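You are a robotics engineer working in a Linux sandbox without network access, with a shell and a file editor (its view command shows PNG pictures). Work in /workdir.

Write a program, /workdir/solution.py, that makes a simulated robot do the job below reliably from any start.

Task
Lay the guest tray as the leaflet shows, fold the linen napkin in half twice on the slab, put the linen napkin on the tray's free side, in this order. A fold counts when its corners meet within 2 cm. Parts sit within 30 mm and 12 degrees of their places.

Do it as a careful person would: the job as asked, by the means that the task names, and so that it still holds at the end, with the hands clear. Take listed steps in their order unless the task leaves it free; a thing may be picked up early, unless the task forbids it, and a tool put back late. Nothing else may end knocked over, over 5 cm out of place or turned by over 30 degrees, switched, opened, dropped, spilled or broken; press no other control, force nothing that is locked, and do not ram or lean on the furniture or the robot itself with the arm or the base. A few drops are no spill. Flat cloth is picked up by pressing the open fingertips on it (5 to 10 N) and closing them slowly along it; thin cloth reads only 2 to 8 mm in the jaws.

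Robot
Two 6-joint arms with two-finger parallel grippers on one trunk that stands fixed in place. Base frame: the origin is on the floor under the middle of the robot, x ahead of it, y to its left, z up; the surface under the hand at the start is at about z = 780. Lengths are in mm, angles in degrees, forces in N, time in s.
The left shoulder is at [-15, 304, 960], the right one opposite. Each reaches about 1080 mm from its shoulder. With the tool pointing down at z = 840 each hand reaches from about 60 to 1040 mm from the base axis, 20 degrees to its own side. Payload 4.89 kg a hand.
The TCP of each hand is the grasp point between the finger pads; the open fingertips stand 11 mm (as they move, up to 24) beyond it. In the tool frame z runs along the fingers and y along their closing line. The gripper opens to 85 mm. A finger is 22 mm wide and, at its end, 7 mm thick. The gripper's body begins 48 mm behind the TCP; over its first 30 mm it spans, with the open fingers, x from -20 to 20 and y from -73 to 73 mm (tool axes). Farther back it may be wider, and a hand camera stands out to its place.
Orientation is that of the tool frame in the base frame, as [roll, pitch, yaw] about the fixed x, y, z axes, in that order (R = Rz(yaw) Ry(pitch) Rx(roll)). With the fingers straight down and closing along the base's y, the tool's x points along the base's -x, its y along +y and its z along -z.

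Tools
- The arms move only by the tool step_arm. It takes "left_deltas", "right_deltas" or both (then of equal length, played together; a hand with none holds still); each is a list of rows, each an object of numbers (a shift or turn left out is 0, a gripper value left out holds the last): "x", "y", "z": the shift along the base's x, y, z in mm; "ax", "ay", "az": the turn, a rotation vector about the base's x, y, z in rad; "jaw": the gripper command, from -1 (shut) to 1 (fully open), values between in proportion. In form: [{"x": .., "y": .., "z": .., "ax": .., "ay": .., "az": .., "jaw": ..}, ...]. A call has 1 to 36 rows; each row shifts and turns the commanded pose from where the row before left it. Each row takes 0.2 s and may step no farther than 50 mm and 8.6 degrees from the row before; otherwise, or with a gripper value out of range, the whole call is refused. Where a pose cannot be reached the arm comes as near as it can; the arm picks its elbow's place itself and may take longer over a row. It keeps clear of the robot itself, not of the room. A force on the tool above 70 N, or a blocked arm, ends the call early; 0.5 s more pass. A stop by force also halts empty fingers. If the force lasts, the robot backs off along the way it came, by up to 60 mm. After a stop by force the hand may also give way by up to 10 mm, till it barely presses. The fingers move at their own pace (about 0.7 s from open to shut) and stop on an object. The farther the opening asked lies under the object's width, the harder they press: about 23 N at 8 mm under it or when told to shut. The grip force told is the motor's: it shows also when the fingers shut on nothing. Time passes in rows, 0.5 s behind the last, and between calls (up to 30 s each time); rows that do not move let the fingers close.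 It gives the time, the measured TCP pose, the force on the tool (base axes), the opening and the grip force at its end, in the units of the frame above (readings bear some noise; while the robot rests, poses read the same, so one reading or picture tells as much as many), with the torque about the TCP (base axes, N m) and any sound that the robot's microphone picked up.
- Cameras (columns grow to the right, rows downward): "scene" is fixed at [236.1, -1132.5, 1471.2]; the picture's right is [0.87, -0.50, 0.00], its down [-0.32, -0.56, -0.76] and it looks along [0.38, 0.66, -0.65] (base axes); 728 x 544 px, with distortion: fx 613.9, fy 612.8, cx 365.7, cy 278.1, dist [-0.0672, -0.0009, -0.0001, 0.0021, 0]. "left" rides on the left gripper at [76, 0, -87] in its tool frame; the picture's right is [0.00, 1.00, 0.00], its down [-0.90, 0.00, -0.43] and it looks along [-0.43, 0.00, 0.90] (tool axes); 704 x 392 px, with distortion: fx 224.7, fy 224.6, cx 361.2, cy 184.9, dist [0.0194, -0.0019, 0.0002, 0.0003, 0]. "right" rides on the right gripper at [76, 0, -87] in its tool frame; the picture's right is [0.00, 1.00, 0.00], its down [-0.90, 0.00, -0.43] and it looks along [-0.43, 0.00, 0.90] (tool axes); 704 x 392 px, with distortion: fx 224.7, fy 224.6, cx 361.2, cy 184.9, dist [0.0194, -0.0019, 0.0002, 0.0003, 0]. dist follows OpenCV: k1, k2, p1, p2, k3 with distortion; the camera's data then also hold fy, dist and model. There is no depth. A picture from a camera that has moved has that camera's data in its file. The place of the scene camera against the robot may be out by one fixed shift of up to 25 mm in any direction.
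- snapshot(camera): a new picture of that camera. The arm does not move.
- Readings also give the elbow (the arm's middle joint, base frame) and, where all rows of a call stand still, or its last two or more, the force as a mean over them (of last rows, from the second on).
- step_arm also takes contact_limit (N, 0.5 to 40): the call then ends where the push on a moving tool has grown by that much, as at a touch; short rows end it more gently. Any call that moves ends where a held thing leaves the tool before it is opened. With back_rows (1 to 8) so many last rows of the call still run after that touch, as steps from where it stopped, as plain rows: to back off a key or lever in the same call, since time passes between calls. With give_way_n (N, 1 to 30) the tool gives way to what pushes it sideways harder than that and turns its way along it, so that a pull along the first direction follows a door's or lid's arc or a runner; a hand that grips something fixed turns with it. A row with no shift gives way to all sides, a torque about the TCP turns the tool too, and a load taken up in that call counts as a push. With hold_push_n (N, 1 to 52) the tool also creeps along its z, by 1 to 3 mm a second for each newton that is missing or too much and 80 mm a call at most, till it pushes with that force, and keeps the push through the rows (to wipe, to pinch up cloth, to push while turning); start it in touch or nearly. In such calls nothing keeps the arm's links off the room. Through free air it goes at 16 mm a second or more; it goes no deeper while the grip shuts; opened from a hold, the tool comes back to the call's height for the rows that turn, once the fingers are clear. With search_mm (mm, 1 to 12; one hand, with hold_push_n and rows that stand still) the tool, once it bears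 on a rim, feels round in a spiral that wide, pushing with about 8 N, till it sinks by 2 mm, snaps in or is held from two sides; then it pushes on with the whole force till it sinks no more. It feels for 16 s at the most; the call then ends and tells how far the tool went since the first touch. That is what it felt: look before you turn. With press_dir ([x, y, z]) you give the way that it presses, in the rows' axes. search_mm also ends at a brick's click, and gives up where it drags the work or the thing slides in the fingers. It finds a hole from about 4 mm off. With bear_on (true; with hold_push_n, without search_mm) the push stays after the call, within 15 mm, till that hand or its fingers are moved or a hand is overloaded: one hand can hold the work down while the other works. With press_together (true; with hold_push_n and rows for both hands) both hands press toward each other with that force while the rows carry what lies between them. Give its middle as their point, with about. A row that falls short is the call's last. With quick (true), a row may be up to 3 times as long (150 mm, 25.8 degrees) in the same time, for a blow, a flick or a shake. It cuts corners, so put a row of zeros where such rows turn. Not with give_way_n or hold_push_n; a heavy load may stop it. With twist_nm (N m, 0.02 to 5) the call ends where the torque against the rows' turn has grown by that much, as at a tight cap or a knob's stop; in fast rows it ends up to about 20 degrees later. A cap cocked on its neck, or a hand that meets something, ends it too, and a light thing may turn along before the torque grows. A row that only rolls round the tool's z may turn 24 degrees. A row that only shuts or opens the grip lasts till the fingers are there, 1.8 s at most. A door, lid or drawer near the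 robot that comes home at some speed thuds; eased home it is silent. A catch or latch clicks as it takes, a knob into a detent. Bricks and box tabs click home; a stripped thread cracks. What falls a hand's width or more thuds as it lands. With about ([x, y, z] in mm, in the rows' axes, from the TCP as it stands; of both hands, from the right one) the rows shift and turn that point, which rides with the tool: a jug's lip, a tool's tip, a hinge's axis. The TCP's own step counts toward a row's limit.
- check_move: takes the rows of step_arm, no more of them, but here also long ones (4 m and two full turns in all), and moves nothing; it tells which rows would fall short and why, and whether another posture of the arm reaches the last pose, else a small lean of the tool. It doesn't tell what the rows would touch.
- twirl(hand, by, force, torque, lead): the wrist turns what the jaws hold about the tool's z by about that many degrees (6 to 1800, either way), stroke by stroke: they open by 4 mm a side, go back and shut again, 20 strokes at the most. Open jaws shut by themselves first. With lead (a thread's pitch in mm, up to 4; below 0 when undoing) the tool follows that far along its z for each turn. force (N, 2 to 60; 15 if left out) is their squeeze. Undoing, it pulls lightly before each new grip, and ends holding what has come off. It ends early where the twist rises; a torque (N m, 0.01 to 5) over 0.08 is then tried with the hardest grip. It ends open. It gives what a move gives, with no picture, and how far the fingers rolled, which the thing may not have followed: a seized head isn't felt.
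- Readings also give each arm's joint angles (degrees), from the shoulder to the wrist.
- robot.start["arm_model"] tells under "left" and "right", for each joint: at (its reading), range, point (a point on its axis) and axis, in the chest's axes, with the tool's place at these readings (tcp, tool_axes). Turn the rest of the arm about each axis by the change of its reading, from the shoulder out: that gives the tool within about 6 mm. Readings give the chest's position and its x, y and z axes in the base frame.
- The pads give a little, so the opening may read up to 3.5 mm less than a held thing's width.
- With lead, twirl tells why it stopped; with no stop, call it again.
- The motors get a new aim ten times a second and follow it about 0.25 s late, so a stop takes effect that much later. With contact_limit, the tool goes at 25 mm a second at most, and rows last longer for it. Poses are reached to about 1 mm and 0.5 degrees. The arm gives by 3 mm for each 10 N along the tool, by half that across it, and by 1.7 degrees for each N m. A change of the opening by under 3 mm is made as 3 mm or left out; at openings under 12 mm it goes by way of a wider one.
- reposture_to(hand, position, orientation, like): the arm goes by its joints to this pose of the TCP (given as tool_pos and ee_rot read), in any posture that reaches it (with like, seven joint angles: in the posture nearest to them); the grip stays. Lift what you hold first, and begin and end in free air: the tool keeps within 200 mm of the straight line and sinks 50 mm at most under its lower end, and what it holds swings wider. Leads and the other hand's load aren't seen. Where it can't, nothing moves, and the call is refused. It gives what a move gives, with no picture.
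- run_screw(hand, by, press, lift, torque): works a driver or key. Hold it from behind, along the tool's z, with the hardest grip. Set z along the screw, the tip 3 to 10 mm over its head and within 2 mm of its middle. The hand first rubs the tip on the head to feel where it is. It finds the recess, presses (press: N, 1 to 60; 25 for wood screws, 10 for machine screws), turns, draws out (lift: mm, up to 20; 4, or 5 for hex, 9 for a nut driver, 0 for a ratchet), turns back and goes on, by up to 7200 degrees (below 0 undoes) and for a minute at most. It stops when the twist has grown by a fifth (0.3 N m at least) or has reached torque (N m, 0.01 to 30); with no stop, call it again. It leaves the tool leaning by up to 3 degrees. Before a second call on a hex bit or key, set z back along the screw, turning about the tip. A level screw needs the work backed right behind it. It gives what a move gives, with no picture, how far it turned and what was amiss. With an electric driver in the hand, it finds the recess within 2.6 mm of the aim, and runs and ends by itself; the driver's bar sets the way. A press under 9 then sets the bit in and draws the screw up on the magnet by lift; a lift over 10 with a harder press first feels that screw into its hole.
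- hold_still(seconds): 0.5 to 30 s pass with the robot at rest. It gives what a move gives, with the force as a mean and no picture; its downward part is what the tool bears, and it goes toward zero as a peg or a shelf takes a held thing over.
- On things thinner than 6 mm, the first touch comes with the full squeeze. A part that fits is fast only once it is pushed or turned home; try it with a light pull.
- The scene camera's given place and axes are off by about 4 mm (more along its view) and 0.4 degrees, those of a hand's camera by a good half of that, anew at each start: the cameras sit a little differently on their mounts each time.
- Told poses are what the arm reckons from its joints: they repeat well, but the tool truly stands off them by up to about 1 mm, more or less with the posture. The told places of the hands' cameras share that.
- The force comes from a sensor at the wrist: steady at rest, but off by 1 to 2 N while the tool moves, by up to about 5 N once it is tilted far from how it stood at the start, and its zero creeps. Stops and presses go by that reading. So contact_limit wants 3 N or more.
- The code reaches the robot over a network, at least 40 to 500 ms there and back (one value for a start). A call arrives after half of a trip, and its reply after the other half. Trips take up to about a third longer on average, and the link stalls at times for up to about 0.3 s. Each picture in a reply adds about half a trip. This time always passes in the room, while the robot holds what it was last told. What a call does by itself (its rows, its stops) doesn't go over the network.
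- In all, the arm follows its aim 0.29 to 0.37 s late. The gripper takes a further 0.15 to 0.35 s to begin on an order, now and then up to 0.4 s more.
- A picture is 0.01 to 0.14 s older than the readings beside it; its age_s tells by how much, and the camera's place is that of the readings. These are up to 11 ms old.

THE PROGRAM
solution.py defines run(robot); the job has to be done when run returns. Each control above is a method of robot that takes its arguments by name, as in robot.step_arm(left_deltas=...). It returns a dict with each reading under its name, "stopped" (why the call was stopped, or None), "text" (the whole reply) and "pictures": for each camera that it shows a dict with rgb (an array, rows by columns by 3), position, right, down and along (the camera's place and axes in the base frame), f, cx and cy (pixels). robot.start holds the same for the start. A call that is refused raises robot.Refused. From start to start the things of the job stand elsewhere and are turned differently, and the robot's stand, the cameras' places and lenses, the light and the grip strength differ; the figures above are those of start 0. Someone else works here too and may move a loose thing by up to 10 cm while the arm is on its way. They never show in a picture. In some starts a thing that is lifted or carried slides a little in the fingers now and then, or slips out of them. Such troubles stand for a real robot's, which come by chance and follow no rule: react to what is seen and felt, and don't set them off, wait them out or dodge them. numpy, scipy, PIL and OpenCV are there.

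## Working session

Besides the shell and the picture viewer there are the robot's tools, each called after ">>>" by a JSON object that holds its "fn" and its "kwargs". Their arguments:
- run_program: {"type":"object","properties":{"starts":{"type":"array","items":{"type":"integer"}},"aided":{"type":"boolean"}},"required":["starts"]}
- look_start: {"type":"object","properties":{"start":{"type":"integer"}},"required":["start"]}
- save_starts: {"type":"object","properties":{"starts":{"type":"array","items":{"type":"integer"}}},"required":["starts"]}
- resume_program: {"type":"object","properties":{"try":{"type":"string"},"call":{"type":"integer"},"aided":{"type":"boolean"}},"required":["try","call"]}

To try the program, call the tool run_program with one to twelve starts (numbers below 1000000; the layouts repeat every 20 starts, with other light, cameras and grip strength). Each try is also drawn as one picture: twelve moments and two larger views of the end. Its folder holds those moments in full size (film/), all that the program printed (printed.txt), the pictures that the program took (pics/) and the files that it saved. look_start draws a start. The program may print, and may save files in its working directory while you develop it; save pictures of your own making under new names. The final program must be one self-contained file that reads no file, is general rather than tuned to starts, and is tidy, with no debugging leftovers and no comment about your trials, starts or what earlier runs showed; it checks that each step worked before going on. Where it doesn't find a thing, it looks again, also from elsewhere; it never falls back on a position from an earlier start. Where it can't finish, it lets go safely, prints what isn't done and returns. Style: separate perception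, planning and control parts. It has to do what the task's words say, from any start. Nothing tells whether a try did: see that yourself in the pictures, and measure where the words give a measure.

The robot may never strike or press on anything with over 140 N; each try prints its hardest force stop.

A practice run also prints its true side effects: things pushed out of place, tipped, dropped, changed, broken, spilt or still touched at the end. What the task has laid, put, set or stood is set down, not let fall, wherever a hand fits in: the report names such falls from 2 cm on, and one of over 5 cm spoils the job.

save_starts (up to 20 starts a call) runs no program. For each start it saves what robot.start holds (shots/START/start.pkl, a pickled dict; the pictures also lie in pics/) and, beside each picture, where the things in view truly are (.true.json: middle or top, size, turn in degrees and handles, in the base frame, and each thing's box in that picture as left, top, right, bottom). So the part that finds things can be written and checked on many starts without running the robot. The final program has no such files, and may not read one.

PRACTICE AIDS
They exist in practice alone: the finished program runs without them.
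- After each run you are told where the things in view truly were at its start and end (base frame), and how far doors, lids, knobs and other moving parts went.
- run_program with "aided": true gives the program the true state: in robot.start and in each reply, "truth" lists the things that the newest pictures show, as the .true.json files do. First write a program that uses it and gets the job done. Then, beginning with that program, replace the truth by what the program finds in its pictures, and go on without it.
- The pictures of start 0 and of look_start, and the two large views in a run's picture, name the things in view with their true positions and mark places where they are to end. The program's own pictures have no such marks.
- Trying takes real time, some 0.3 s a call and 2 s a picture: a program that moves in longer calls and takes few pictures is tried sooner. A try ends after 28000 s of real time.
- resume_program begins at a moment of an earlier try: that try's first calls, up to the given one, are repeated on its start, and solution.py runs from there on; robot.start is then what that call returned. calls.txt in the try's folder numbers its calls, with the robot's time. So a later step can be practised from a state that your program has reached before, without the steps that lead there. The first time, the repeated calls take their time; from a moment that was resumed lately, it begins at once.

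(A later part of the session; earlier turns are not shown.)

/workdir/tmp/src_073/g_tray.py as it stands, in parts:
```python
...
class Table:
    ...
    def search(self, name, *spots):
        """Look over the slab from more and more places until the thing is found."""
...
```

View /workdir/tmp/a.png

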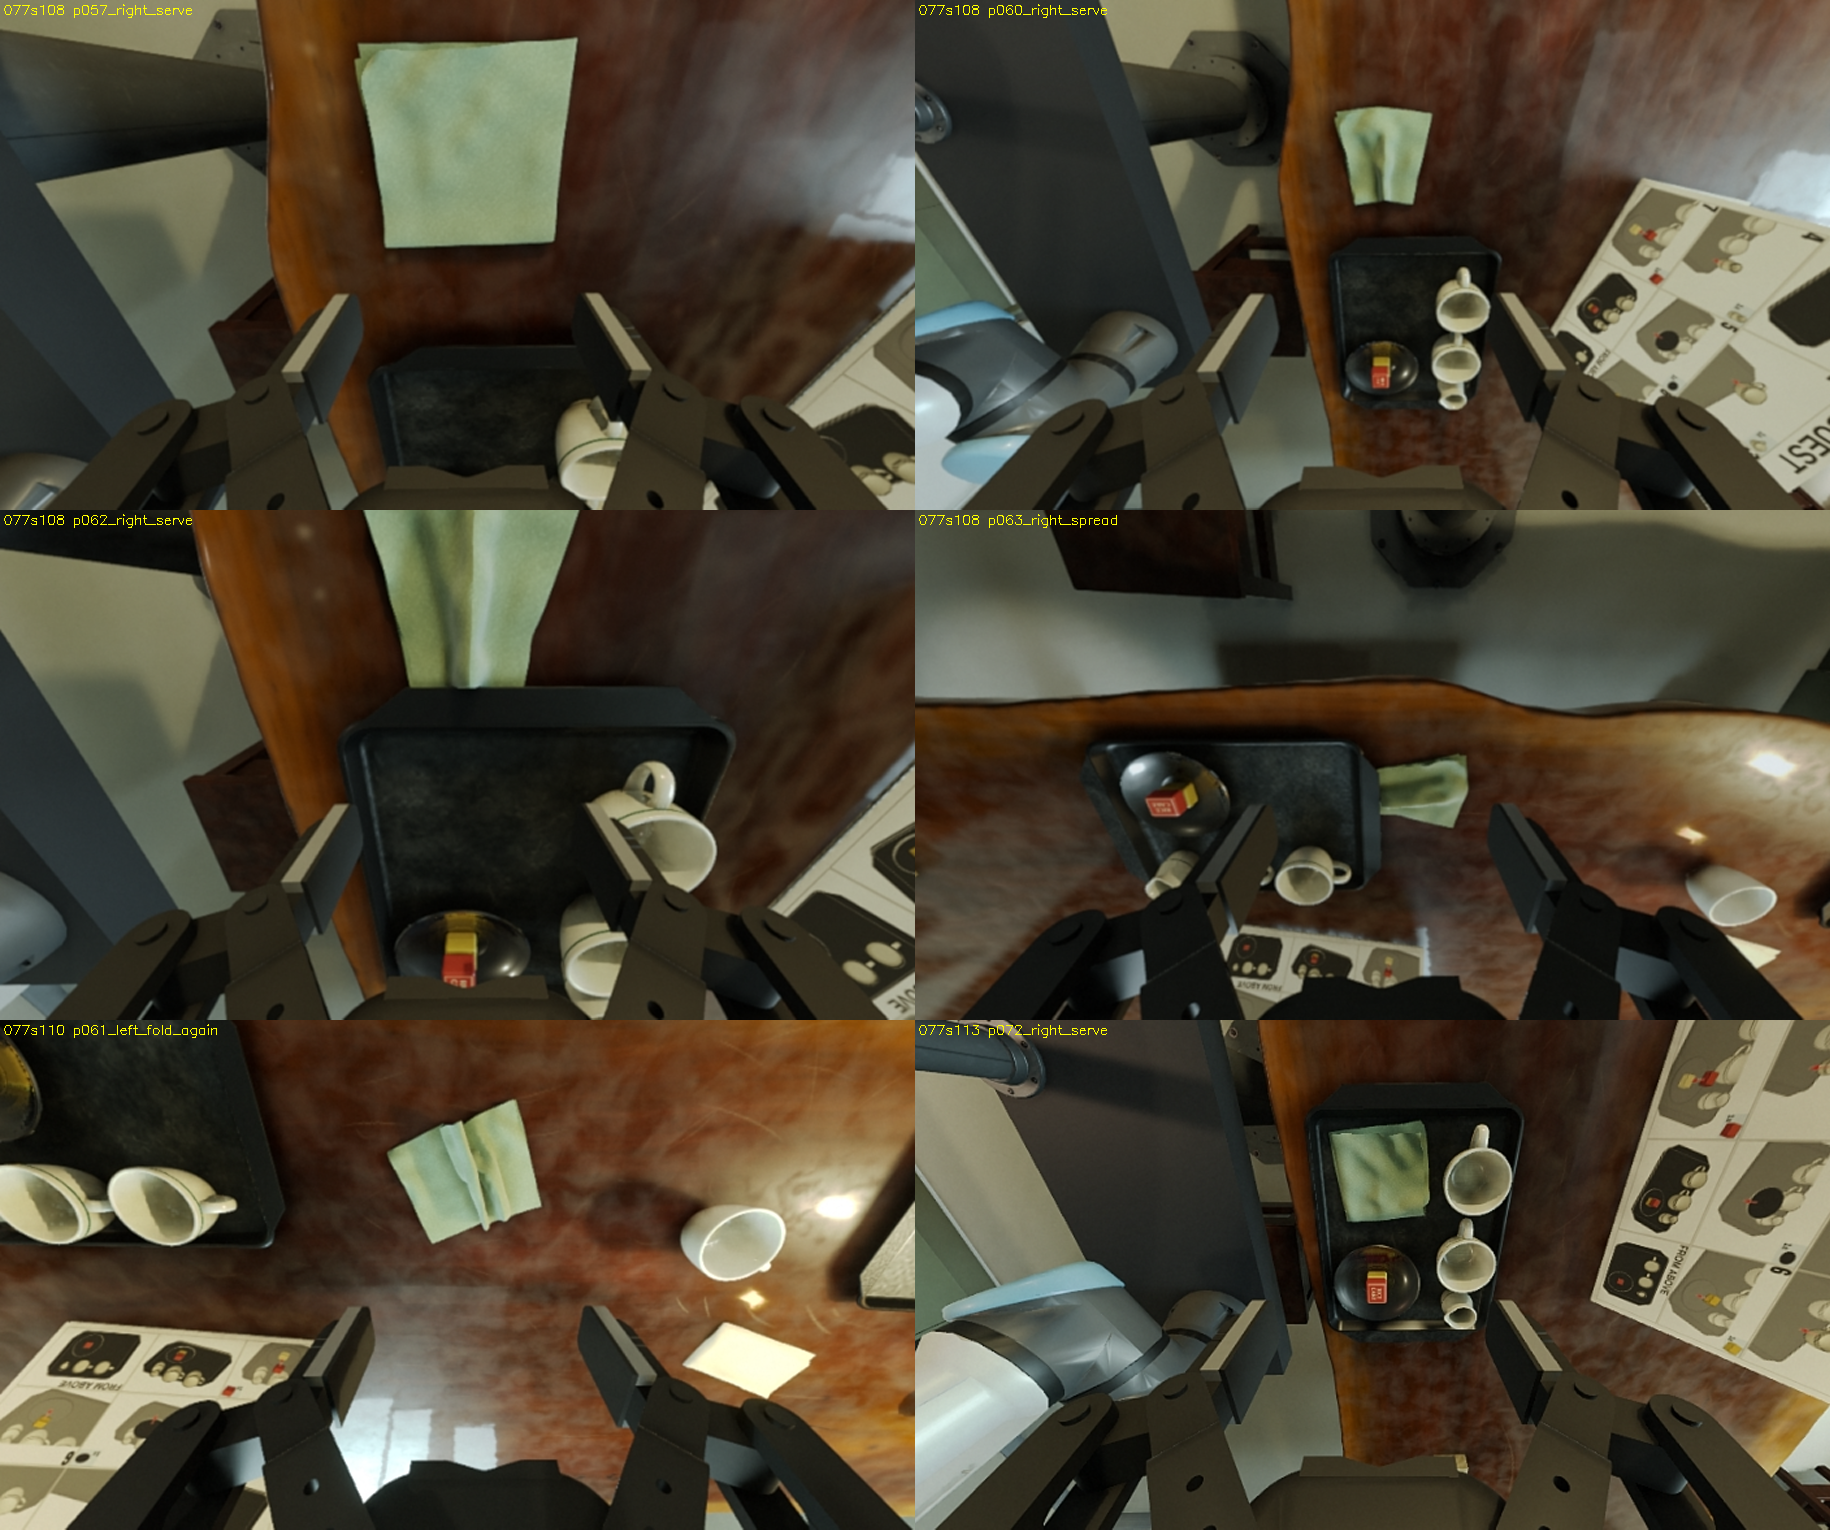

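```bash
cd /workdir && for s in 108 109 110 111 112 113 115 116 117 119; do echo "=== $s"; grep -E "DRAPE|DONE|curls|seen|stroke|STOPPED|slid|towed" runs/077_start$s/log.txt | python3 -c "
import sys,re
out=[]
for l in sys.stdin:
    t=re.match(r'\[(\d+)\]',l).group(1)
    if 'DRAPE' in l: out.append(('\n '+t+' ')+('D2' if 'left' in l and 'right' in l else 'D1')+('' if 'spread' in l else l.split()[2]))
    elif 'seen' in l:
        m=re.search(r'area (\S+) \S+ rect \[.*?\] \S+ \[(.*?)\] gaps \[(.*?)\] (.*)',l)
        if m:
            z=[c[2]-780 for c in eval(m.group(4))]
            out.append('a'+m.group(1)+' '+'x'.join(str(round(float(v))) for v in m.group(2).split())+' g'+str(round(max(map(float,m.group(3).split()))))+' z'+str(max(z))+';')
    elif 'stroke' in l: out.append('s')
    elif 'curls' in l: out.append('curl'+str(re.findall(r'\], (\d+)\)',l)))
    elif 'STOPPED' in l: out.append('SLIP')
    elif 'DONE' in l: out.append(' '.join(l.split()[2:4]).upper())
print(' '.join(out))
"; done
```

```text
=== 108
a0.33 133x117 g29 z1; 
 245 D1 a0.54 259x141 g36 z11; 
 291 D2 a0.71 241x221 g40 z2; 
 343 D2 a0.92 269x263 g17 z1; s s a0.96 271x270 g10 z1; s a0.97 271x270 g8 z1; curl[] IRON TRUE SPREAD NONE a0.97 272x270 g9 z1; a0.97 270x270 g8 z1; 
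 490 D2fold_once a0.49 273x136 g3 z7; curl[] FOLD_ONCE TRUE a0.49 273x136 g4 z7; a0.49 273x137 g5 z7; 
 553 D2fold_again a0.27 146x141 g3 z6; FOLD_AGAIN TRUE a0.27 145x140 g4 z6; SLIP a0.22 141x120 g12 z5; SLIP a0.06 129x34 g8 z5; SERVE FALSE 
 689 D1 a0.20 130x114 g13 z5; 
 721 D1 a0.80 248x236 g60 z3; 
 764 D2 a0.66 250x198 g32 z13; 
 814 D2 a0.63 237x200 g40 z13; 
 850 D2 a0.89 268x256 g15 z3; s s s a0.92 266x262 g6 z3; IRON FALSE
=== 109
a0.23 139x81 g3 z35; 
 270 D1 a0.59 192x173 g35 z12; 
 319 D2 SLIP a0.49 194x125 g25 z2; 
 372 D2 a0.91 274x254 g31 z1; s s a1.05 278x212 g10 z1; IRON FALSE 
 466 D2 a0.93 269x265 g13 z1; s s a0.96 270x269 g7 z6; curl[] IRON TRUE SPREAD NONE a0.96 270x269 g7 z6; a0.96 270x270 g7 z6; 
 572 D2fold_once a0.49 275x136 g5 z4; curl[] FOLD_ONCE TRUE a0.49 274x136 g5 z4; a0.49 275x136 g5 z4; 
 632 D2fold_again a0.26 142x136 g5 z8; FOLD_AGAIN TRUE a0.26 141x136 g5 z8; a0.25 140x134 g2 z11; SERVE TRUE
=== 110
a0.33 180x128 g27 z4; 
 215 D1 a0.49 192x133 g27 z6; 
 264 D2 a0.94 272x263 g24 z10; s a0.94 270x266 g17 z10; s a0.93 269x264 g15 z10; s a0.93 271x261 g15 z10; IRON FALSE 
 369 D2 a0.78 269x220 g8 z4; 
 417 D2 a0.79 264x225 g10 z8; 
 467 D2 a0.79 264x229 g8 z13; 
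 516 D2 a0.96 272x266 g7 z5; s a0.97 271x269 g3 z5; curl[] IRON TRUE SPREAD NONE a0.97 270x269 g2 z5; a0.97 271x269 g4 z5; 
 600 D2fold_once a0.50 275x137 g4 z10; curl[] FOLD_ONCE TRUE a0.50 274x136 g4 z10; a0.49 274x136 g5 z10; 
 666 D2fold_again SLIP a0.30 167x135 g4 z5; FOLD_AGAIN FALSE 
 720 D2 a0.48 169x142 g34 z4; 
 774 D2 a0.69 208x184 g30 z6; 
 829 D2 a0.92 269x262 g12 z15; s s s a0.95 270x266 g6 z11; curl[] IRON TRUE SPREAD NONE a0.95 269x266 g5 z11; a0.95 270x266 g6 z11; 
 943 D2fold_once a0.50 279x136 g14 z9; FOLD_ONCE FALSE
=== 111
a0.29 157x122 g23 z9; 
 227 D1 a0.61 216x186 g52 z4; 
 267 D1 a0.66 226x197 g54 z6; 
 309 D2 a0.74 254x221 g8 z23; 
 356 D2 a0.95 271x268 g17 z4; s a0.97 272x272 g14 z5; s a0.97 272x271 g15 z5; s a0.97 271x271 g18 z5; IRON FALSE 
 455 D2 a0.95 272x271 g29 z5; s s s a0.96 272x270 g19 z6; s s s a0.98 273x272 g16 z6; s a0.98 273x272 g16 z6; IRON FALSE 
 589 D2 a0.67 268x187 g9 z10; 
 653 D1 a0.33 197x86 g19 z4; 
 694 D1 a0.41 212x126 g44 z36; 
 735 D2 a0.71 253x214 g41 z18; 
 795 D2 a0.95 271x270 g22 z16; s s a0.98 273x272 g6 z14; curl[] IRON TRUE SPREAD NONE a0.98 272x272 g6 z14; a0.98 272x272 g6 z14; 
 886 D2fold_once a0.51 278x138 g6 z16; curl[] FOLD_ONCE TRUE a0.50 278x138 g6 z16; a0.50 277x137 g4 z16; 
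 948 D2fold_again SLIP a0.26 141x137 g3 z12; FOLD_AGAIN TRUE a0.26 141x137 g4 z12; a0.24 140x131 g5 z7; SERVE TRUE
=== 112
a0.24 167x103 g31 z9; 
 259 D1 a0.53 192x147 g28 z6; 
 311 D2 a0.93 272x258 g12 z4; s s a0.98 274x270 g6 z4; curl[] IRON TRUE SPREAD NONE a0.98 274x269 g6 z4; a0.98 273x269 g6 z4; 
 426 D2fold_once a0.50 277x136 g2 z3; curl[] FOLD_ONCE TRUE a0.50 277x136 g2 z3; a0.50 276x136 g1 z3; 
 496 D2fold_again a0.26 148x137 g14 z3; FOLD_AGAIN FALSE 
 556 D1 a0.37 238x114 g26 z1; 
 603 D2 a0.43 252x133 g15 z3; 
 656 D2 a0.50 190x149 g18 z11; 
 711 D2 SLIP a0.36 196x111 g16 z5; 
 762 D1 a0.37 179x109 g24 z35; 
 811 D2 a0.44 167x126 g26 z45; 
 871 D2 a0.57 195x195 g32 z26;
=== 113
a0.25 147x104 g25 z27; 
 228 D1 a0.52 187x146 g26 z5; 
 269 D2 a0.97 274x270 g22 z4; s s a0.98 274x274 g17 z5; s a0.99 275x274 g17 z4; s a0.99 274x274 g17 z4; IRON FALSE 
 376 D2 a0.84 275x234 g18 z12; 
 422 D2 a0.96 275x268 g22 z18; s s a0.96 273x270 g33 z15; s a0.98 275x272 g16 z16; s a0.99 275x273 g6 z15; curl[] IRON TRUE SPREAD NONE a0.99 275x273 g6 z15; a0.99 275x274 g6 z15; 
 541 D2fold_once a0.50 279x136 g5 z8; curl[] FOLD_ONCE TRUE a0.50 278x136 g5 z8; a0.51 280x137 g6 z8; 
 596 D2fold_again a0.26 142x137 g5 z15; FOLD_AGAIN TRUE a0.26 141x138 g4 z15; a0.25 140x138 g7 z27; a0.25 139x138 g10 z19; SERVE FALSE 
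 710 D1 a0.30 168x130 g40 z3; 
 754 D2 a0.48 277x134 g12 z16; 
 810 D2 a0.48 266x139 g21 z11; 
 859 D2 a0.42 262x122 g13 z3; 
 905 D2 a0.44 261x130 g20 z3;
=== 115
a0.27 160x120 g36 z13; 
 225 D1 a0.61 204x183 g29 z13; 
 266 D2 a0.75 233x229 g47 z5; 
 314 D2 a0.94 270x264 g7 z6; s a0.96 270x267 g6 z6; curl[] IRON TRUE SPREAD NONE a0.96 270x268 g4 z6; a0.96 270x268 g4 z6; 
 392 D2fold_once a0.49 273x136 g3 z3; curl[] FOLD_ONCE TRUE a0.49 273x136 g2 z3; a0.49 274x136 g3 z3; 
 449 D2fold_again a0.25 140x135 g2 z6; FOLD_AGAIN TRUE a0.25 140x134 g2 z6; a0.25 138x135 g2 z9; SERVE TRUE
=== 116
a0.29 139x106 g16 z1; 
 230 D1 a0.52 185x138 g29 z2; 
 275 D2 a0.96 271x268 g11 z4; s a0.97 271x270 g4 z4; curl[] IRON TRUE SPREAD NONE a0.96 270x269 g3 z4; a0.96 270x269 g4 z4; 
 373 D2fold_once a0.50 275x136 g3 z4; curl[] FOLD_ONCE TRUE a0.50 275x137 g4 z4; a0.50 275x137 g3 z4; 
 432 D2fold_again a0.26 142x138 g4 z2; FOLD_AGAIN TRUE a0.26 141x138 g4 z2; a0.25 138x136 g4 z7; SERVE TRUE
=== 117
a0.21 131x74 g6 z24; 
 250 D1 a0.53 243x136 g38 z5; 
 296 D2 a0.79 241x237 g50 z4; 
 345 D2 a0.96 272x266 g10 z4; s a0.98 273x270 g5 z4; curl[] IRON TRUE SPREAD NONE a0.97 273x270 g4 z4; a0.98 273x270 g5 z4; 
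 452 D2fold_once a0.50 276x138 g5 z10; curl[] FOLD_ONCE TRUE a0.50 275x138 g4 z10; a0.50 276x136 g6 z10; 
 514 D2fold_again a0.25 138x135 g4 z2; FOLD_AGAIN TRUE a0.25 138x134 g3 z2; a0.24 136x133 g4 z7; a0.24 136x134 g4 z7; SERVE TRUE
=== 119
a0.32 160x122 g20 z2; 
 211 D1 a0.40 236x109 g27 z2; 
 258 D1 a0.55 173x160 g33 z3; 
 300 D2 a0.94 271x265 g8 z3; s a0.95 269x268 g3 z3; curl[] IRON TRUE SPREAD NONE a0.95 269x268 g3 z3; a0.95 269x268 g4 z3; 
 382 D2fold_once a0.49 273x137 g4 z4; curl[] FOLD_ONCE TRUE a0.49 272x136 g6 z4; a0.49 273x136 g5 z4; 
 439 D2fold_again a0.27 147x141 g9 z10; FOLD_AGAIN FALSE 
 504 D1 a0.48 267x137 g8 z6; 
 551 D2 a0.47 270x135 g11 z6; 
 598 D2 a0.95 269x269 g14 z1; s s SLIP a0.95 270x267 g9 z1; curl[] IRON TRUE SPREAD NONE a0.95 270x267 g10 z1; a0.95 269x267 g10 z1; 
 690 D2fold_once a0.49 275x136 g6 z5; curl[] FOLD_ONCE TRUE a0.49 273x136 g7 z5; a0.49 276x135 g6 z5; 
 749 D2fold_again a0.26 142x139 g2 z8; FOLD_AGAIN TRUE a0.26 142x138 g2 z8; a0.25 140x136 g2 z10; SERVE TRUE
```

```bash
cd /workdir && cat src/g_tray.py src/a_common.py
```

```text
# ---------------------------------------------------------------- the job: laying the tray

CONVINCING = {"tray": 0.5, "leaflet": 0.4, "cup": 0.55, "creamer": 0.42, "saucer": 0.55, "tea cake": 0.4, "rice cake": 0.4}
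SYMMETRY = {"cup": 360, "creamer": 360, "saucer": 1, "tea cake": 180, "rice cake": 180}
# Where the camera looks for things, from the middle of the tray.
SEARCH_SPOTS = ([(40, 280), (230, -180), (-40, -360)], [(0, 0), (260, 220), (-110, 400), (380, -330)])


class Table:
    """What stands where on the slab, kept up to date by looking."""

    def __init__(self, arms):
        self.arms, self.known, self.overviews = arms, {}, {}

    @property
    def tray(self):
        return self.known["tray"]

    def things(self, but=None):
        return [thing for name, thing in self.known.items() if name != but]

    def look_at(self, xy, distance, hand=None, **manner):
        hand = hand or ("left" if xy[1] > -30 else "right")
        self.arms.travel({hand: viewpoint(hand, np.asarray(xy, float), distance, **manner)}, self.things())
        return self.arms.look(hand)

    def find_tray(self):
        spots = [self.tray.xy] if "tray" in self.known else []
        for spot in spots + [np.array(p) for p in ((500, -310), (500, 0), (500, -620), (750, -310), (500, 310))]:
            for rough in find([self.look_at(spot, 540, ahead=0.22)], "tray", spot, (160, 220))[:1]:
                self.known["tray"] = rough
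                if rough.score > 0.25 and self.confirm_tray():
                    return
        raise Failure("the tray is not to be seen")

    def confirm_tray(self):
        tray = refine([self.look_at(self.tray.xy, 420, ahead=0.2)], self.tray)
        if tray.score > 0.35 and length(tray.xy - self.tray.xy) < 25:
            self.known["tray"], self.known["surroundings"] = tray, replace(tray, kind="surroundings")
        return self.tray is tray

    def check_tray(self):
        """Look at the tray again; where it has been moved, what stands on it has moved along."""
        before = self.tray
        riding = {name: thing for name, thing in self.known.items() if thing.kind in POSTS and self.on_tray(thing.xy)}
        if not self.confirm_tray():
            self.find_tray()
        if length(self.tray.xy - before.xy) > 8:
            for name, thing in riding.items():
                self.known[name] = replace(thing, xy=self.tray.point(*before.local(thing.xy)),
                                           turn=thing.turn + self.tray.turn - before.turn)

    def find_leaflet(self):
        for aside in (20, 180, -140):
            self.arms.travel({"right": pose(self.tray.xy + (90, aside), SLAB + 340, 0, (45, 0))}, self.things())
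            found = find([self.arms.look("right")], "leaflet", self.tray.xy + (320, aside + 30), (110, 160))
            if found and found[0].score > CONVINCING["leaflet"]:
                self.known["leaflet"] = found[0]
                return

    def on_tray(self, xy, margin=0.0):
        return (abs(self.tray.local(xy)) < np.array([216, 152]) + margin).all(-1)

    def is_slab(self, xy):
        """Whether points lie on the stretch of slab round the tray, where the job's things can be."""
        bounds = [thing for thing in self.things() if thing.kind in ("leaflet", "surroundings")]
        return (clearance(at_height(xy, SLAB + 10), bounds) > 8) & (xy[..., 0] > self.tray.xy[0] - 260)

    def foot_at(self, xy, name):
        """The height of what a part at this point stands on."""
        feet = [thing.foot + BEARS[thing.kind] for thing in self.things(name)
                if "cake" in name and thing.kind in BEARS and length(thing.xy - xy) < 35]
        return max(feet + [TRAY_FLOOR if self.on_tray(xy) else SLAB])

    def is_taken(self, thing, name):
        """Whether another known thing stands where this one was seen."""
        others = [t for t in self.things(name) if t.kind in POSTS and not ("cake" in name and t.kind in BEARS)]
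        return clearance(at_height(thing.xy, SLAB + 10), others) < 5

    def candidates(self, view, name, middle, extent, foot):
        kind = name.rstrip(" 12")
        feet = (SLAB, TRAY_FLOOR) if kind == "saucer" else (foot,)
        found = [thing for foot in feet for thing in find([view], kind, middle, extent, foot, self.is_slab)]
        found = [refine([view], replace(thing, foot=self.foot_at(thing.xy, name))) for thing in found
                 if kind != "saucer" or self.on_tray(thing.xy) == (thing.foot > SLAB)]
        return sorted((thing for thing in found if not self.is_taken(thing, name)), key=lambda thing: -thing.score)

    def examine(self, name, guess):
        """Look closely for a part where it is thought to be; True if it is there or near."""
        for _ in range(2):
            view = self.look_at(guess.xy, 230 + guess.foot - SLAB)
            found = self.candidates(view, name, guess.xy, 125, guess.foot)
            if not found or found[0].score < 0.7 * CONVINCING[guess.kind]:
                return False
            off, guess = length(found[0].xy - guess.xy), found[0]
            if off < 35:
                break
        if guess.score < CONVINCING[guess.kind]:
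            return False
        if guess.kind == "cup":
            guess.turn = handle_turn(view, guess)[0]
        self.known[name] = guess
        return True

    def overview(self, spot):
        key = tuple(np.round(spot))
        if key not in self.overviews:
            self.overviews[key] = self.look_at(spot, 430, ahead=0.2)
        return self.overviews[key]

    def search(self, name, *spots):
        """Look over the slab from more and more places until the thing is found."""
        self.known.pop(name, None)
        for group in [spots] + [self.tray.xy + offsets for offsets in SEARCH_SPOTS]:
            if name == "napkin":
                found = [napkin_silhouette(self.overview(spot), spot, 300, allowed=self.is_slab) for spot in group]
                if any(found):
                    self.known[name] = Thing(name, max(filter(None, found), key=lambda seen: seen.area).centre)
                    return
                continue
            found = [thing for spot in group for thing in self.candidates(self.overview(spot), name, spot, (200, 260), SLAB)]
            for thing in sorted(found, key=lambda thing: -thing.score)[:3]:
                if thing.score > 0.7 * CONVINCING[thing.kind] and self.examine(name, thing):
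                    return
        raise Failure(f"the {name} is not to be seen")

    def locate(self, name, *spots):
        self.overviews.clear()
        if not any(self.examine(name, replace(self.known[name], xy=spot, foot=self.foot_at(spot, name))) for spot in spots):
            self.search(name, *spots)

    def calibrate(self, hand, thing):
        """See a thing from two opposite sides: half the difference is the camera's offset on its mount."""
        first, second = (refine([self.look_at(thing.xy, 240, hand, yaw=yaw * SIDES[hand])], thing) for yaw in (90, -90))
        if min(first.score, second.score) > 0.5:
            self.arms.camera_offsets[hand] += at_height(second.xy - first.xy, 0.0) / 2 @ tool_axes(self.arms.pose(hand))
        return replace(thing, xy=(first.xy + second.xy) / 2)

    def survey(self):
        self.find_tray()
        self.find_leaflet()
        self.search("napkin")
        self.search("saucer")
        for hand in HANDS:
            self.known["saucer"] = self.calibrate(hand, self.known["saucer"])
        for name in ("cup 1", "cup 2", "creamer", "tea cake", "rice cake"):
            self.search(name)
        cups = sorted((self.known["cup 1"], self.known["cup 2"]), key=lambda cup: self.tray.local(cup.xy)[0])
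        self.known["cup 1"], self.known["cup 2"] = cups


def goal_of(table, name):
    """Where the leaflet wants a part; the cakes go on the middle of what bears them."""
    place, turn = LEAFLET[name]
    xy = table.known[STANDS_ON[name]].xy if name in STANDS_ON else table.tray.point(*place)
    return Thing(table.known[name].kind, xy, table.tray.turn + turn, table.foot_at(xy, name))


def is_laid(table, name, distance, angle):
    thing, goal = table.known[name], goal_of(table, name)
    return length(thing.xy - goal.xy) < distance and abs(wrap(thing.turn - goal.turn, SYMMETRY[thing.kind])) < angle


def carry_part(arms, table, name):
    """One try at taking a part to its place. Returns the points near which it should now be."""
    thing, goal, things = table.known[name], goal_of(table, name), table.things(name)
    grip = GRIPS[thing.kind]
    hand, (grasp, *way, release) = plan_carry(thing, goal, things)
    arms.travel({hand: raised(drawn_back(grasp, grip.slide), 58)}, table.things(), grip.wide)
    seen = refine([arms.look(hand)], thing)
    if seen.score < 0.25 or length(seen.xy - thing.xy) > 10:
        return [thing.xy]
    grasp, way[0] = (shifted(p, at_height(seen.xy - thing.xy, 0.0)) for p in (grasp, way[0]))

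    def is_held():
        return grip.thickness[0] < arms.opening(hand) < grip.thickness[1]

    def let_go(opening):
        arms.grip([hand], opening)
        arms.withdraw([hand], grip.slide)

    if arms.move({hand: [drawn_back(grasp, grip.slide), grasp]}, step=5, contact_limit=6):
        arms.grip([hand], 0)
    if not is_held() or abs(arms.opening(hand) - grip.wide) < 4:
        let_go(grip.wide)
        return [thing.xy]
    arms.move({hand: way}, step=32)
    if not is_held():
        lost = arms.pose(hand)[:2] + thing.xy - grasp[:2]
        let_go(grip.wide)
        return [lost, thing.xy]
    if arms.move({hand: [way[-1], raised(release, 12)]}, step=5, contact_limit=5):
        arms.move({hand: [raised(release, -8)]}, step=2, contact_limit=4)
    let_go(grip.loose)
    return [goal.xy]


def lay_part(arms, table, name):
    for attempt in range(7):
        if is_laid(table, name, *((12, 6) if attempt < 3 else (22, 10))):
            return
        table.check_tray()
        table.locate(name, *carry_part(arms, table, name))
    if not is_laid(table, name, 28, 12):
        raise Failure(f"the {name} is not in its place")


def lay_tray(arms, table):
    table.survey()
    for name in LEAFLET:
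        lay_part(arms, table, name)


def check_laid_tray(arms, table):
    """Look at the parts that nothing covers once more, and put back one that has left its place."""
    table.check_tray()
    for name in [name for name in LEAFLET if name not in STANDS_ON.values()]:
        table.locate(name, table.known[name].xy)
        if not is_laid(table, name, 24, 11):
            lay_part(arms, table, name)


"""Lay the guest tray, fold the linen napkin twice on the slab and put it on the tray.

Lengths are in mm, angles in degrees, places in the robot's base frame. A hand pose is
[x, y, z, yaw, lean_x, lean_y]: the tool points down, is turned by yaw, and its fingers then
lean toward (lean_x, lean_y) by the length of that vector.
"""
from dataclasses import dataclass, replace
from itertools import product

import cv2
import numpy as np
from scipy.sparse.csgraph import shortest_path
from scipy.spatial.transform import Rotation

SLAB = 780.0
UP = np.array([0.0, 0.0, 1.0])
HANDS = ("left", "right")


class Failure(Exception):
    """A step of the job cannot be done."""


# ---------------------------------------------------------------- geometry

def wrap(angle, period=360):
    return (angle + period / 2) % period - period / 2


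def towards(angle):
    return np.stack([np.cos(np.radians(angle)), np.sin(np.radians(angle))], -1)


def bearing(vector):
    return np.degrees(np.arctan2(vector[1], vector[0]))


def length(vector):
    return np.linalg.norm(vector, axis=-1)


def at_height(xy, z):
    xy = np.asarray(xy, float)[..., :2]
    return np.concatenate([xy, np.broadcast_to(z, xy.shape[:-1])[..., None]], -1)


def pose(xy, z, yaw=0.0, lean=(0.0, 0.0)):
    return np.array([xy[0], xy[1], z, yaw, lean[0], lean[1]], float)


def tool_axes(p):
    """The tool's x, y and z axes as columns."""
    c, s = towards(p[3])
    upright = np.array([[-c, -s, 0.0], [-s, c, 0.0], [0.0, 0.0, -1.0]])
    return cv2.Rodrigues(np.radians([p[5], -p[4], 0.0]))[0] @ upright


def shifted(p, shift):
    return p + np.r_[shift, 0.0, 0.0, 0.0]


def raised(p, rise):
    return shifted(p, rise * UP)


def at_level(p, z):
    return raised(p, z - p[2])


def drawn_back(p, distance):
    return shifted(p, -distance * tool_axes(p)[:, 2])


def finger_reach(opening):
    """How far the fingertips stand beyond the TCP."""
    return np.sqrt(57.5 ** 2 - (opening / 2 - 5.5) ** 2) - 33


def tip_pose(xy, z, yaw, lean=(0.0, 0.0), opening=0.0):
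    """The pose that has the fingertips at the given point."""
    return drawn_back(pose(xy, z, yaw, lean), finger_reach(opening))


def fingertips(p):
    """Where the shut fingertips are, seen from above."""
    return drawn_back(p, -finger_reach(0))[:2]


@dataclass
class Thing:
    """An object as seen. Its turn points along its handle, its spout or its long side."""
    kind: str
    xy: np.ndarray
    turn: float = 0.0
    foot: float = SLAB
    score: float = 1.0

    def point(self, u, v):
        return self.xy + u * towards(self.turn) + v * towards(self.turn + 90)

    def local(self, xy):
        return (xy - self.xy) @ np.stack([towards(self.turn), towards(self.turn + 90)], -1)
```

```bash
cd /workdir && cat dev/cv.py dev/big.py | head -60; for s in 110 111 113; do echo == $s; grep -E "seen|stroke|DRAPE" runs/077_start$s/log.txt | sed -n '3,32p' | cut -c1-230; done
```

```text
# python dev/cv.py batch name side cols [starts] : virtual views toward the corners
import sys,glob,pickle,cv2,numpy as np
sys.path.insert(0,'/workdir/tmp')
exec(''.join(open(f).read() for f in sorted(glob.glob('/workdir/src/*.py'))))
b,name,side,cols=sys.argv[1:5]; cols=int(cols); ims=[]
def virt(pic,c,W=300,H=190,f=700):
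    v=View.__new__(View); v.picture=pic; v.position=np.float32(pic['position']); v.axes=np.array([pic['right'],pic['down'],pic['along']],np.float32).T
    a=c-v.position; D=length(a); a/=D; r=np.cross(a,UP); r/=length(r); d=np.cross(a,r)
    g=grid(np.arange(H)-H*.6,np.arange(W)-W/2).reshape(H,W,2)
    P=v.position+D*(a+g[...,:1]*d/f+g[...,1:]*r/f)
    im=cv2.remap(pic['rgb'][:,:,::-1].copy(),v.pixels(P),None,cv2.INTER_CUBIC)
    return im,lambda p:(int(W/2+f*((p-v.position)@r)/((p-v.position)@a)),int(H*.6+f*((p-v.position)@d)/((p-v.position)@a))),np.degrees(np.arcsin(-a[2]))
for d in sorted(glob.glob(f'/workdir/runs/{b}_start*')):
    if sys.argv[5:] and d.split('start')[1] not in sys.argv[5:]: continue
    for e in pickle.load(open(d+'/events.pkl','rb')):
        if e[1]!='CV' or e[3]!=name or (e[6]>0)!=(side=='in'): continue
        f=glob.glob(f'{d}/p{e[2]:03d}_*.pkl')[0]; pic,T,_=pickle.load(open(f,'rb'))
        im,pr,el=virt(pic,np.r_[e[4],782.])
        n=[t for t in T or [] if t['name']=='linen napkin']; txt=''
        if n:
            C=np.array(n[0]['own_corners']); C=C[length(C[:,:2]-e[4])<70]
            for p in C: cv2.circle(im,pr(p),2,(0,0,255),-1)
            txt=f"W{length(C[:,None]-C).max():.0f} z{(C[:,2]-780).round().astype(int)}" if len(C) else ''
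        cv2.putText(im,f"{d[-2:]}:{e[2]} el{el:.0f} {txt}",(3,14),0,0.45,(0,255,255)); ims.append(im)
while len(ims)%cols: ims.append(ims[0]*0)
cv2.imwrite('/workdir/tmp/a.png',np.vstack([np.hstack(ims[i:i+cols]) for i in range(0,len(ims),cols)]))
# python dev/big.py cols half scale run:picno ... 
import sys; sys.path.insert(0,'/workdir/dev')
from pt import *
ims=[]
for a in sys.argv[4:]:
    d,n=a.split(':'); f=glob.glob(f'/workdir/runs/{d.replace("s","_start")}/p{int(n):03d}_*.pkl')[0]
    v,T=load(f); nap=[t for t in T if t['name']=='linen napkin']; c=np.array(nap[0]['centre'][:2])
    ims.append(draw(v,c,int(sys.argv[2]),float(sys.argv[3]),None,T,a))
sheet(ims,int(sys.argv[1]))
== 110
[264]   seen 36 area 0.49 True rect [563.1  46.5] 39.7 [192.5 132.9] gaps [12.2 26.6 -2.8  6.4] [[580, 82, 781], [649, 199, 786], [481, 137, 781], [455, -94, 781]]
[264] DRAPE spread {'left': [648.0, 168.0, -3.0], 'right': [503.0, 112.0, 38.0]} tail -69 end [503.1 115.9] head 155 hang 238 room [20.   2.3]
[319]   seen 38 area 0.94 True rect [587.  80.] 65.6 [271.5 263.4] gaps [24.3 -1.2  3.8  5.3] [[759, 154, 790], [528, 238, 781], [404, 12, 781], [658, -97, 782]]
[319]   stroke [523.3 258. ] 59 0
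[335]   seen 40 area 0.94 True rect [572.8 114.8] 64.3 [269.5 265.8] gaps [16.8 -0.5  2.1  4.9] [[747, 184, 790], [524, 285, 781], [389, 51, 781], [639, -64, 782]]
[335]   stroke [511.3 293.8] 44 26
[350]   seen 42 area 0.93 True rect [574.1 114.1] 63.7 [269.1 263.6] gaps [15.2 -1.7  3.2  6.1] [[747, 184, 790], [524, 284, 782], [389, 52, 781], [639, -64, 782]]
[350]   stroke [515.6 293.2] 40 0
[369]   seen 44 area 0.93 True rect [574.7 114.9] 63.5 [270.8 260.6] gaps [15.4 -1.6  3.7  6.3] [[747, 186, 790], [521, 283, 782], [389, 53, 781], [639, -63, 782]]
[369] DRAPE spread {'left': [426.0, 61.0, -71.0], 'right': [621.0, -32.0, 18.0]} tail 244 end [701.3  71.9] head 0 hang 238 room [12.   8.4]
[417]   seen 45 area 0.78 True rect [606.7  54.4] 98.2 [269.4 220.5] gaps [ 2.1  7.6  8.4 -2. ] [[522, -97, 781], [479, 171, 784], [690, 208, 783], [684, -55, 782]]
[417] DRAPE spread {'right': [503.0, 151.0, -128.0], 'left': [691.0, 185.0, -52.0]} tail 278 end [493.3  71.9] head 180 hang 238 room [10.3 -7.4]
[467]   seen 47 area 0.79 True rect [592.9  53.6] 174.4 [263.8 225.2] gaps [ 2.   3.  10.3 -6.8] [[717, -68, 781], [452, -48, 785], [459, 164, 788], [714, 99, 782]]
[467] DRAPE spread {'right': [706.0, 125.0, 128.0], 'left': [486.0, 162.0, 40.0]} tail 261 end [701.3  71.9] head 0 hang 238 room [19.7 14.2]
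[516]   seen 48 area 0.79 True rect [619.9  69.4] 90.6 [264.4 228.8] gaps [1.7 5.1 7.7 7.3] [[510, -67, 781], [505, 206, 786], [698, 202, 793], [683, -45, 783]]
[516] DRAPE spread {'left': [527.0, 183.0, 40.0], 'right': [533.0, -42.0, -41.0]} tail 1 end [493.3  71.9] head 180 hang 238 room [20.  18.6]
[561]   seen 49 area 0.96 True rect [592.2  71.8] 89.5 [271.8 266.5] gaps [0.4 4.2 7.1 0.3] [[457, -62, 781], [456, 211, 781], [729, 208, 785], [723, -60, 782]]
[561]   stroke [724.3 -65.3] 52 0
[583]   seen 50 area 0.97 True rect [606.7  56.5] 89.8 [271.4 269.3] gaps [-1.9  3.3  0.3  1.5] [[469, -77, 781], [471, 195, 783], [742, 194, 785], [743, -79, 782]]
[595]   seen 53 area 0.97 True rect [607.5  57.5] 89.8 [270.5 269.2] gaps [-1.   2.3  0.1  0.5] [[469, -77, 781], [471, 195, 783], [742, 194, 785], [743, -79, 782]]
[600]   seen 54 area 0.97 True rect [605.8  57.6] 89.8 [271.2 269.2] gaps [-1.8  3.9  1.4  1. ] [[469, -77, 781], [471, 195, 783], [742, 194, 785], [743, -79, 782]]
[600] DRAPE fold_once {'left': [606.0, 175.0, 90.0], 'right': [605.0, -60.0, 90.0]} tail 180 end [663.5  88. ] head 22 hang 116 room [12.   6.1]
[646]   seen 55 area 0.50 True rect [612.5  68.4] 112.3 [274.6 137.2] gaps [ 1.7  4.1 -1.1  1. ] [[601, -83, 781], [499, 171, 790], [503, 173, 782], [605, -81, 781]]
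[661]   seen 59 area 0.50 True rect [612.8  69.2] 112.2 [273.8 136.4] gaps [ 0.8  4.1 -0.7  0.9] [[601, -83, 781], [499, 171, 790], [503, 173, 782], [605, -81, 781]]
[666]   seen 60 area 0.49 True rect [611.1  68.6] 112.4 [274.5 135.5] gaps [ 1.1  4.7 -0.5  0.9] [[601, -83, 781], [499, 171, 790], [503, 173, 782], [605, -81, 781]]
[666] DRAPE fold_again {'right': [566.0, 50.0, 22.0], 'left': [658.0, 88.0, -158.0]} tail 112 end [508.  -41.9] head -91 hang 112 room [ 12.  -15.7]
[720]   seen 61 area 0.30 True rect [611.8  65.5] 109.4 [166.7 135.3] gaps [2.3 4.5 3.3 2. ] [[580, -38, 781], [521, 119, 785], [521, 121, 781], [580, -35, 781]]
[720] DRAPE spread {'right': [593.0, -7.0, -20.0], 'left': [634.0, 138.0, -27.0]} tail 342 end [493.6  72.5] head 180 hang 238 room [ 2.2 -1. ]
[774]   seen 62 area 0.48 True rect [558.8  87.9] 122.6 [168.8 142.2] gaps [ 34.2 -21.5 -10.6  12.5] [[505, -73, 781], [524, 164, 781], [518, 246, 784], [683, 42, 781]]
[774] DRAPE spread {'right': [652.0, 47.0, 87.0], 'left': [513.0, 214.0, -5.0]} tail 220 end [701.6  72.5] head 0 hang 238 room [17.7 14.9]
== 111
[267]   seen 36 area 0.61 True rect [513.3 174.6] 91.2 [216.  185.7] gaps [-21.6  39.4  -6.8  52.4] [[509, 145, 781], [601, 76, 781], [539, 137, 784], [399, 329, 781]]
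[267] DRAPE spread {'left': [585.0, 72.0, 21.0]} tail 111 end [445.   93.4] head -125 hang 345 room [20.  17.8]
[309]   seen 37 area 0.66 True rect [511. 198.] 105.5 [225.5 197. ] gaps [ 54.5 -17.3  42.  -16.1] [[514, 211, 781], [450, 55, 781], [596, 213, 786], [585, 361, 781]]
[309] DRAPE spread {'left': [570.0, 333.0, -30.0], 'right': [606.0, 175.0, 62.0]} tail 194 end [660.2 198.4] head 0 hang 238 room [18.2 16.2]
[356]   seen 38 area 0.74 True rect [563.5 204.1] 180.2 [254.  221.4] gaps [3.1 7.9 7.3 2. ] [[432, 312, 782], [463, 126, 803], [679, 143, 794], [706, 306, 781]]
[356] DRAPE spread {'right': [455.0, 289.0, 47.0], 'left': [680.0, 284.0, -54.0]} tail 268 end [452.2 198.4] head 180 hang 238 room [20.   6.4]
[407]   seen 40 area 0.95 True rect [549.5 196.2] 91.8 [271.1 267.7] gaps [ 5.  -2.8 16.8  3.8] [[417, 53, 783], [666, 93, 781], [677, 337, 781], [411, 323, 784]]
[407]   stroke [687.5  64.9] 52 0
[428]   seen 41 area 0.97 True rect [573.3 175.2] 1.6 [271.7 271.6] gaps [ 5.5  4.2 -0.9 13.9] [[440, 34, 783], [691, 68, 781], [702, 316, 781], [435, 305, 785]]
[428]   stroke [712.9  43.3] 40 26
[441]   seen 42 area 0.97 True rect [580.9 168.8] 1.1 [271.8 271. ] gaps [ 4.9  3.9 -0.9 14.9] [[447, 28, 783], [695, 61, 781], [711, 309, 781], [444, 299, 785]]
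[441]   stroke [719.4  36. ] 40 0
[455]   seen 43 area 0.97 True rect [582.5 167.2] 91.2 [271.2 271. ] gaps [ 3.8 -0.1 17.8  3.8] [[450, 26, 783], [694, 62, 781], [713, 307, 781], [445, 298, 785]]
[455] DRAPE spread {'left': [468.0, 276.0, 46.0], 'right': [471.0, 51.0, -44.0]} tail 181 end [660.2 198.4] head 0 hang 238 room [20.  18.5]
[487]   seen 45 area 0.95 True rect [557.1 177.1] 1.7 [272.5 270.7] gaps [ 3.4 29.3  9.7 17.2] [[432, 43, 785], [674, 72, 781], [687, 319, 781], [437, 289, 781]]
[487]   stroke [416.9 308.3] 69 0
[498]   stroke [425.   37.7] 52 0
[511]   stroke [697.3  45.9] 52 0
[530]   seen 47 area 0.96 True rect [527.6 205.7] 1.7 [272.3 269.5] gaps [ 3.8 12.6  9.1 19.2] [[403, 70, 785], [642, 104, 781], [658, 346, 781], [398, 330, 786]]
[530]   stroke [387.5 336.2] 40 26
[544]   stroke [395.6  66.9] 40 26
[557]   stroke [667.8  75.1] 48 26
[574]   seen 48 area 0.98 True rect [539.7 191.1] 2.1 [272.8 272. ] gaps [ 4.8  0.9 -0.6 16. ] [[407, 49, 785], [656, 86, 781], [668, 334, 781], [400, 323, 786]]
[574]   stroke [681.1  60.2] 42 0
[589]   seen 49 area 0.98 True rect [560.9 171.1] 2.1 [273.1 272. ] gaps [ 4.4  1.1 -0.  16.1] [[429, 29, 784], [678, 65, 781], [690, 313, 781], [421, 303, 786]]
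[589] DRAPE spread {'left': [442.0, 281.0, 47.0], 'right': [450.0, 52.0, -43.0]} tail 182 end [660.2 198.4] head 0 hang 238 room [20.  18.4]
[653]   seen 50 area 0.67 True rect [602.4 190.2] 89.3 [268.  187.4] gaps [-0.5  1.9  9.3  0.2] [[630, 67, 790], [507, 85, 783], [491, 327, 785], [650, 316, 782]]
[653] DRAPE spread {'left': [515.0, 305.0, 50.0]} tail -40 end [445.  283.4] head 125 hang 345 room [20.  18.7]
[694]   seen 51 area 0.33 True rect [535.7 180.3] 141.3 [196.7  85.5] gaps [19.3  1.1  3.5 -3.4] [[593, 101, 784], [495, 145, 782], [419, 337, 781], [566, 175, 781]]
[694] DRAPE spread {'left': [617.0, 116.0, 54.0]} tail 144 end [445.   93.4] head -125 hang 345 room [20.  16.1]
== 113
[269]   seen 40 area 0.52 True rect [494.6 211.5] 85.2 [186.8 145.9] gaps [ -4.9  16.9 -11.9  25.6] [[516, 135, 781], [582, 69, 785], [615, 234, 781], [429, 301, 781]]
[269] DRAPE spread {'right': [555.0, 83.0, 61.0], 'left': [582.0, 234.0, -84.0]} tail 170 end [660.2 206.2] head 0 hang 238 room [20.  17.2]
[318]   seen 41 area 0.97 True rect [567.2 189.6] 93.6 [274.  270.3] gaps [21.7  3.   8.4 -0.3] [[442, 46, 784], [713, 73, 784], [696, 332, 784], [456, 301, 781]]
[318]   stroke [423.6 317.7] 53 0
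[330]   stroke [710.8  61.4] 52 0
[347]   seen 43 area 0.98 True rect [548.1 209.2] 4.5 [274.1 273.8] gaps [ 1.5 17.   2.   5.4] [[422, 63, 784], [688, 83, 785], [674, 354, 783], [430, 317, 781]]
[347]   stroke [400.8 335. ] 44 26
[360]   seen 44 area 0.99 True rect [537.8 218.6] 94.4 [274.7 274.3] gaps [17.3  2.3  2.   1.8] [[411, 73, 784], [682, 91, 784], [664, 363, 783], [420, 323, 781]]
[360]   stroke [390.4 344.9] 45 0
[376]   seen 46 area 0.99 True rect [521.4 232. ] 4.3 [274.3 274.2] gaps [ 2.3 16.7  3.1  1.4] [[395, 88, 784], [665, 105, 784], [648, 377, 783], [403, 337, 781]]
[376] DRAPE spread {'right': [645.0, 126.0, 49.0], 'left': [627.0, 354.0, -41.0]} tail 364 end [452.2 206.2] head 180 hang 238 room [17.4 15.7]
[422]   seen 47 area 0.84 True rect [555.4 185. ] 81.0 [274.8 233.9] gaps [-2.1 17.7  3.2 17.3] [[646, 31, 781], [471, 78, 782], [476, 332, 782], [665, 283, 792]]
[422] DRAPE spread {'left': [661.0, 267.0, -74.0], 'right': [627.0, 56.0, 33.0]} tail 169 end [660.2 206.2] head 0 hang 238 room [20.  17.9]
[469]   seen 48 area 0.96 True rect [590.9 187.2] 97.0 [274.7 267.7] gaps [ 5.8  9.3  5.9 21.9] [[733, 67, 781], [480, 38, 781], [448, 303, 795], [689, 311, 798]]
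[469]   stroke [474.8  34.5] 52 0
[481]   stroke [707.  339.8] 54 0
[496]   seen 50 area 0.96 True rect [577.6 169.6] 97.1 [272.6 269.8] gaps [ 4.8  5.5  4.  33.4] [[728, 54, 781], [465, 18, 781], [434, 286, 795], [671, 294, 788]]
[496]   stroke [694.5 321.6] 77 26
[509]   seen 51 area 0.98 True rect [593.6 192.7] 97.0 [275.1 272.2] gaps [ 6.2  5.4  3.9 16. ] [[740, 73, 781], [479, 40, 781], [450, 307, 796], [701, 327, 790]]
[509]   stroke [711.8 345.8] 42 0
[524]   seen 52 area 0.99 True rect [599.8 201. ] 97.5 [275.3 273.3] gaps [6.  5.4 4.6 0.3] [[748, 83, 781], [486, 47, 781], [455, 314, 795], [717, 353, 786]]
[535]   seen 56 area 0.99 True rect [599.8 201.7] 97.6 [274.8 273.1] gaps [3.5 5.5 5.8 0.7] [[748, 83, 781], [486, 47, 781], [455, 314, 795], [717, 353, 786]]
[541]   seen 57 area 0.99 True rect [599.1 200.9] 97.5 [275.2 273.5] gaps [4.8 6.1 5.7 1.1] [[748, 83, 781], [486, 47, 781], [455, 314, 795], [717, 353, 786]]
[541] DRAPE fold_once {'left': [583.0, 320.0, -82.0], 'right': [614.0, 83.0, -82.0]} tail 368 end [542.6 190.1] head 202 hang 116 room [20.  14.6]
[576]   seen 58 area 0.50 True rect [595.6 211.6] 111.8 [279.4 135.5] gaps [-1.4  0.5  5.2  4.2] [[705, 110, 783], [706, 111, 783], [603, 362, 781], [605, 361, 788]]
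[590]   seen 63 area 0.50 True rect [595.2 212.9] 111.9 [277.7 136.1] gaps [-1.3  1.1  5.3  4.6] [[705, 110, 783], [706, 111, 783], [603, 362, 781], [605, 361, 788]]
[596]   seen 64 area 0.51 True rect [594.4 211.2] 111.7 [279.7 137.2] gaps [-0.4  1.   6.1  5.7] [[705, 110, 783], [706, 111, 783], [603, 362, 781], [605, 361, 788]]
[596] DRAPE fold_again {'right': [548.0, 193.0, 22.0], 'left': [642.0, 231.0, -158.0]} tail 112 end [384.4  92.3] head -92 hang 112 room [20.  -7.6]
[653]   seen 65 area 0.26 True rect [388.1 131.4] 88.2 [142.  137.4] gaps [ 0.5 -0.   0.7  4.8] [[456, 190, 781], [450, 199, 781], [454, 196, 781], [453, 197, 795]]
[660]   seen 67 area 0.26 True rect [387.5 132.2] 88.4 [141.3 137.9] gaps [-0.2  0.1  1.   3.9] [[456, 190, 781], [450, 199, 781], [454, 196, 781], [453, 197, 795]]
```

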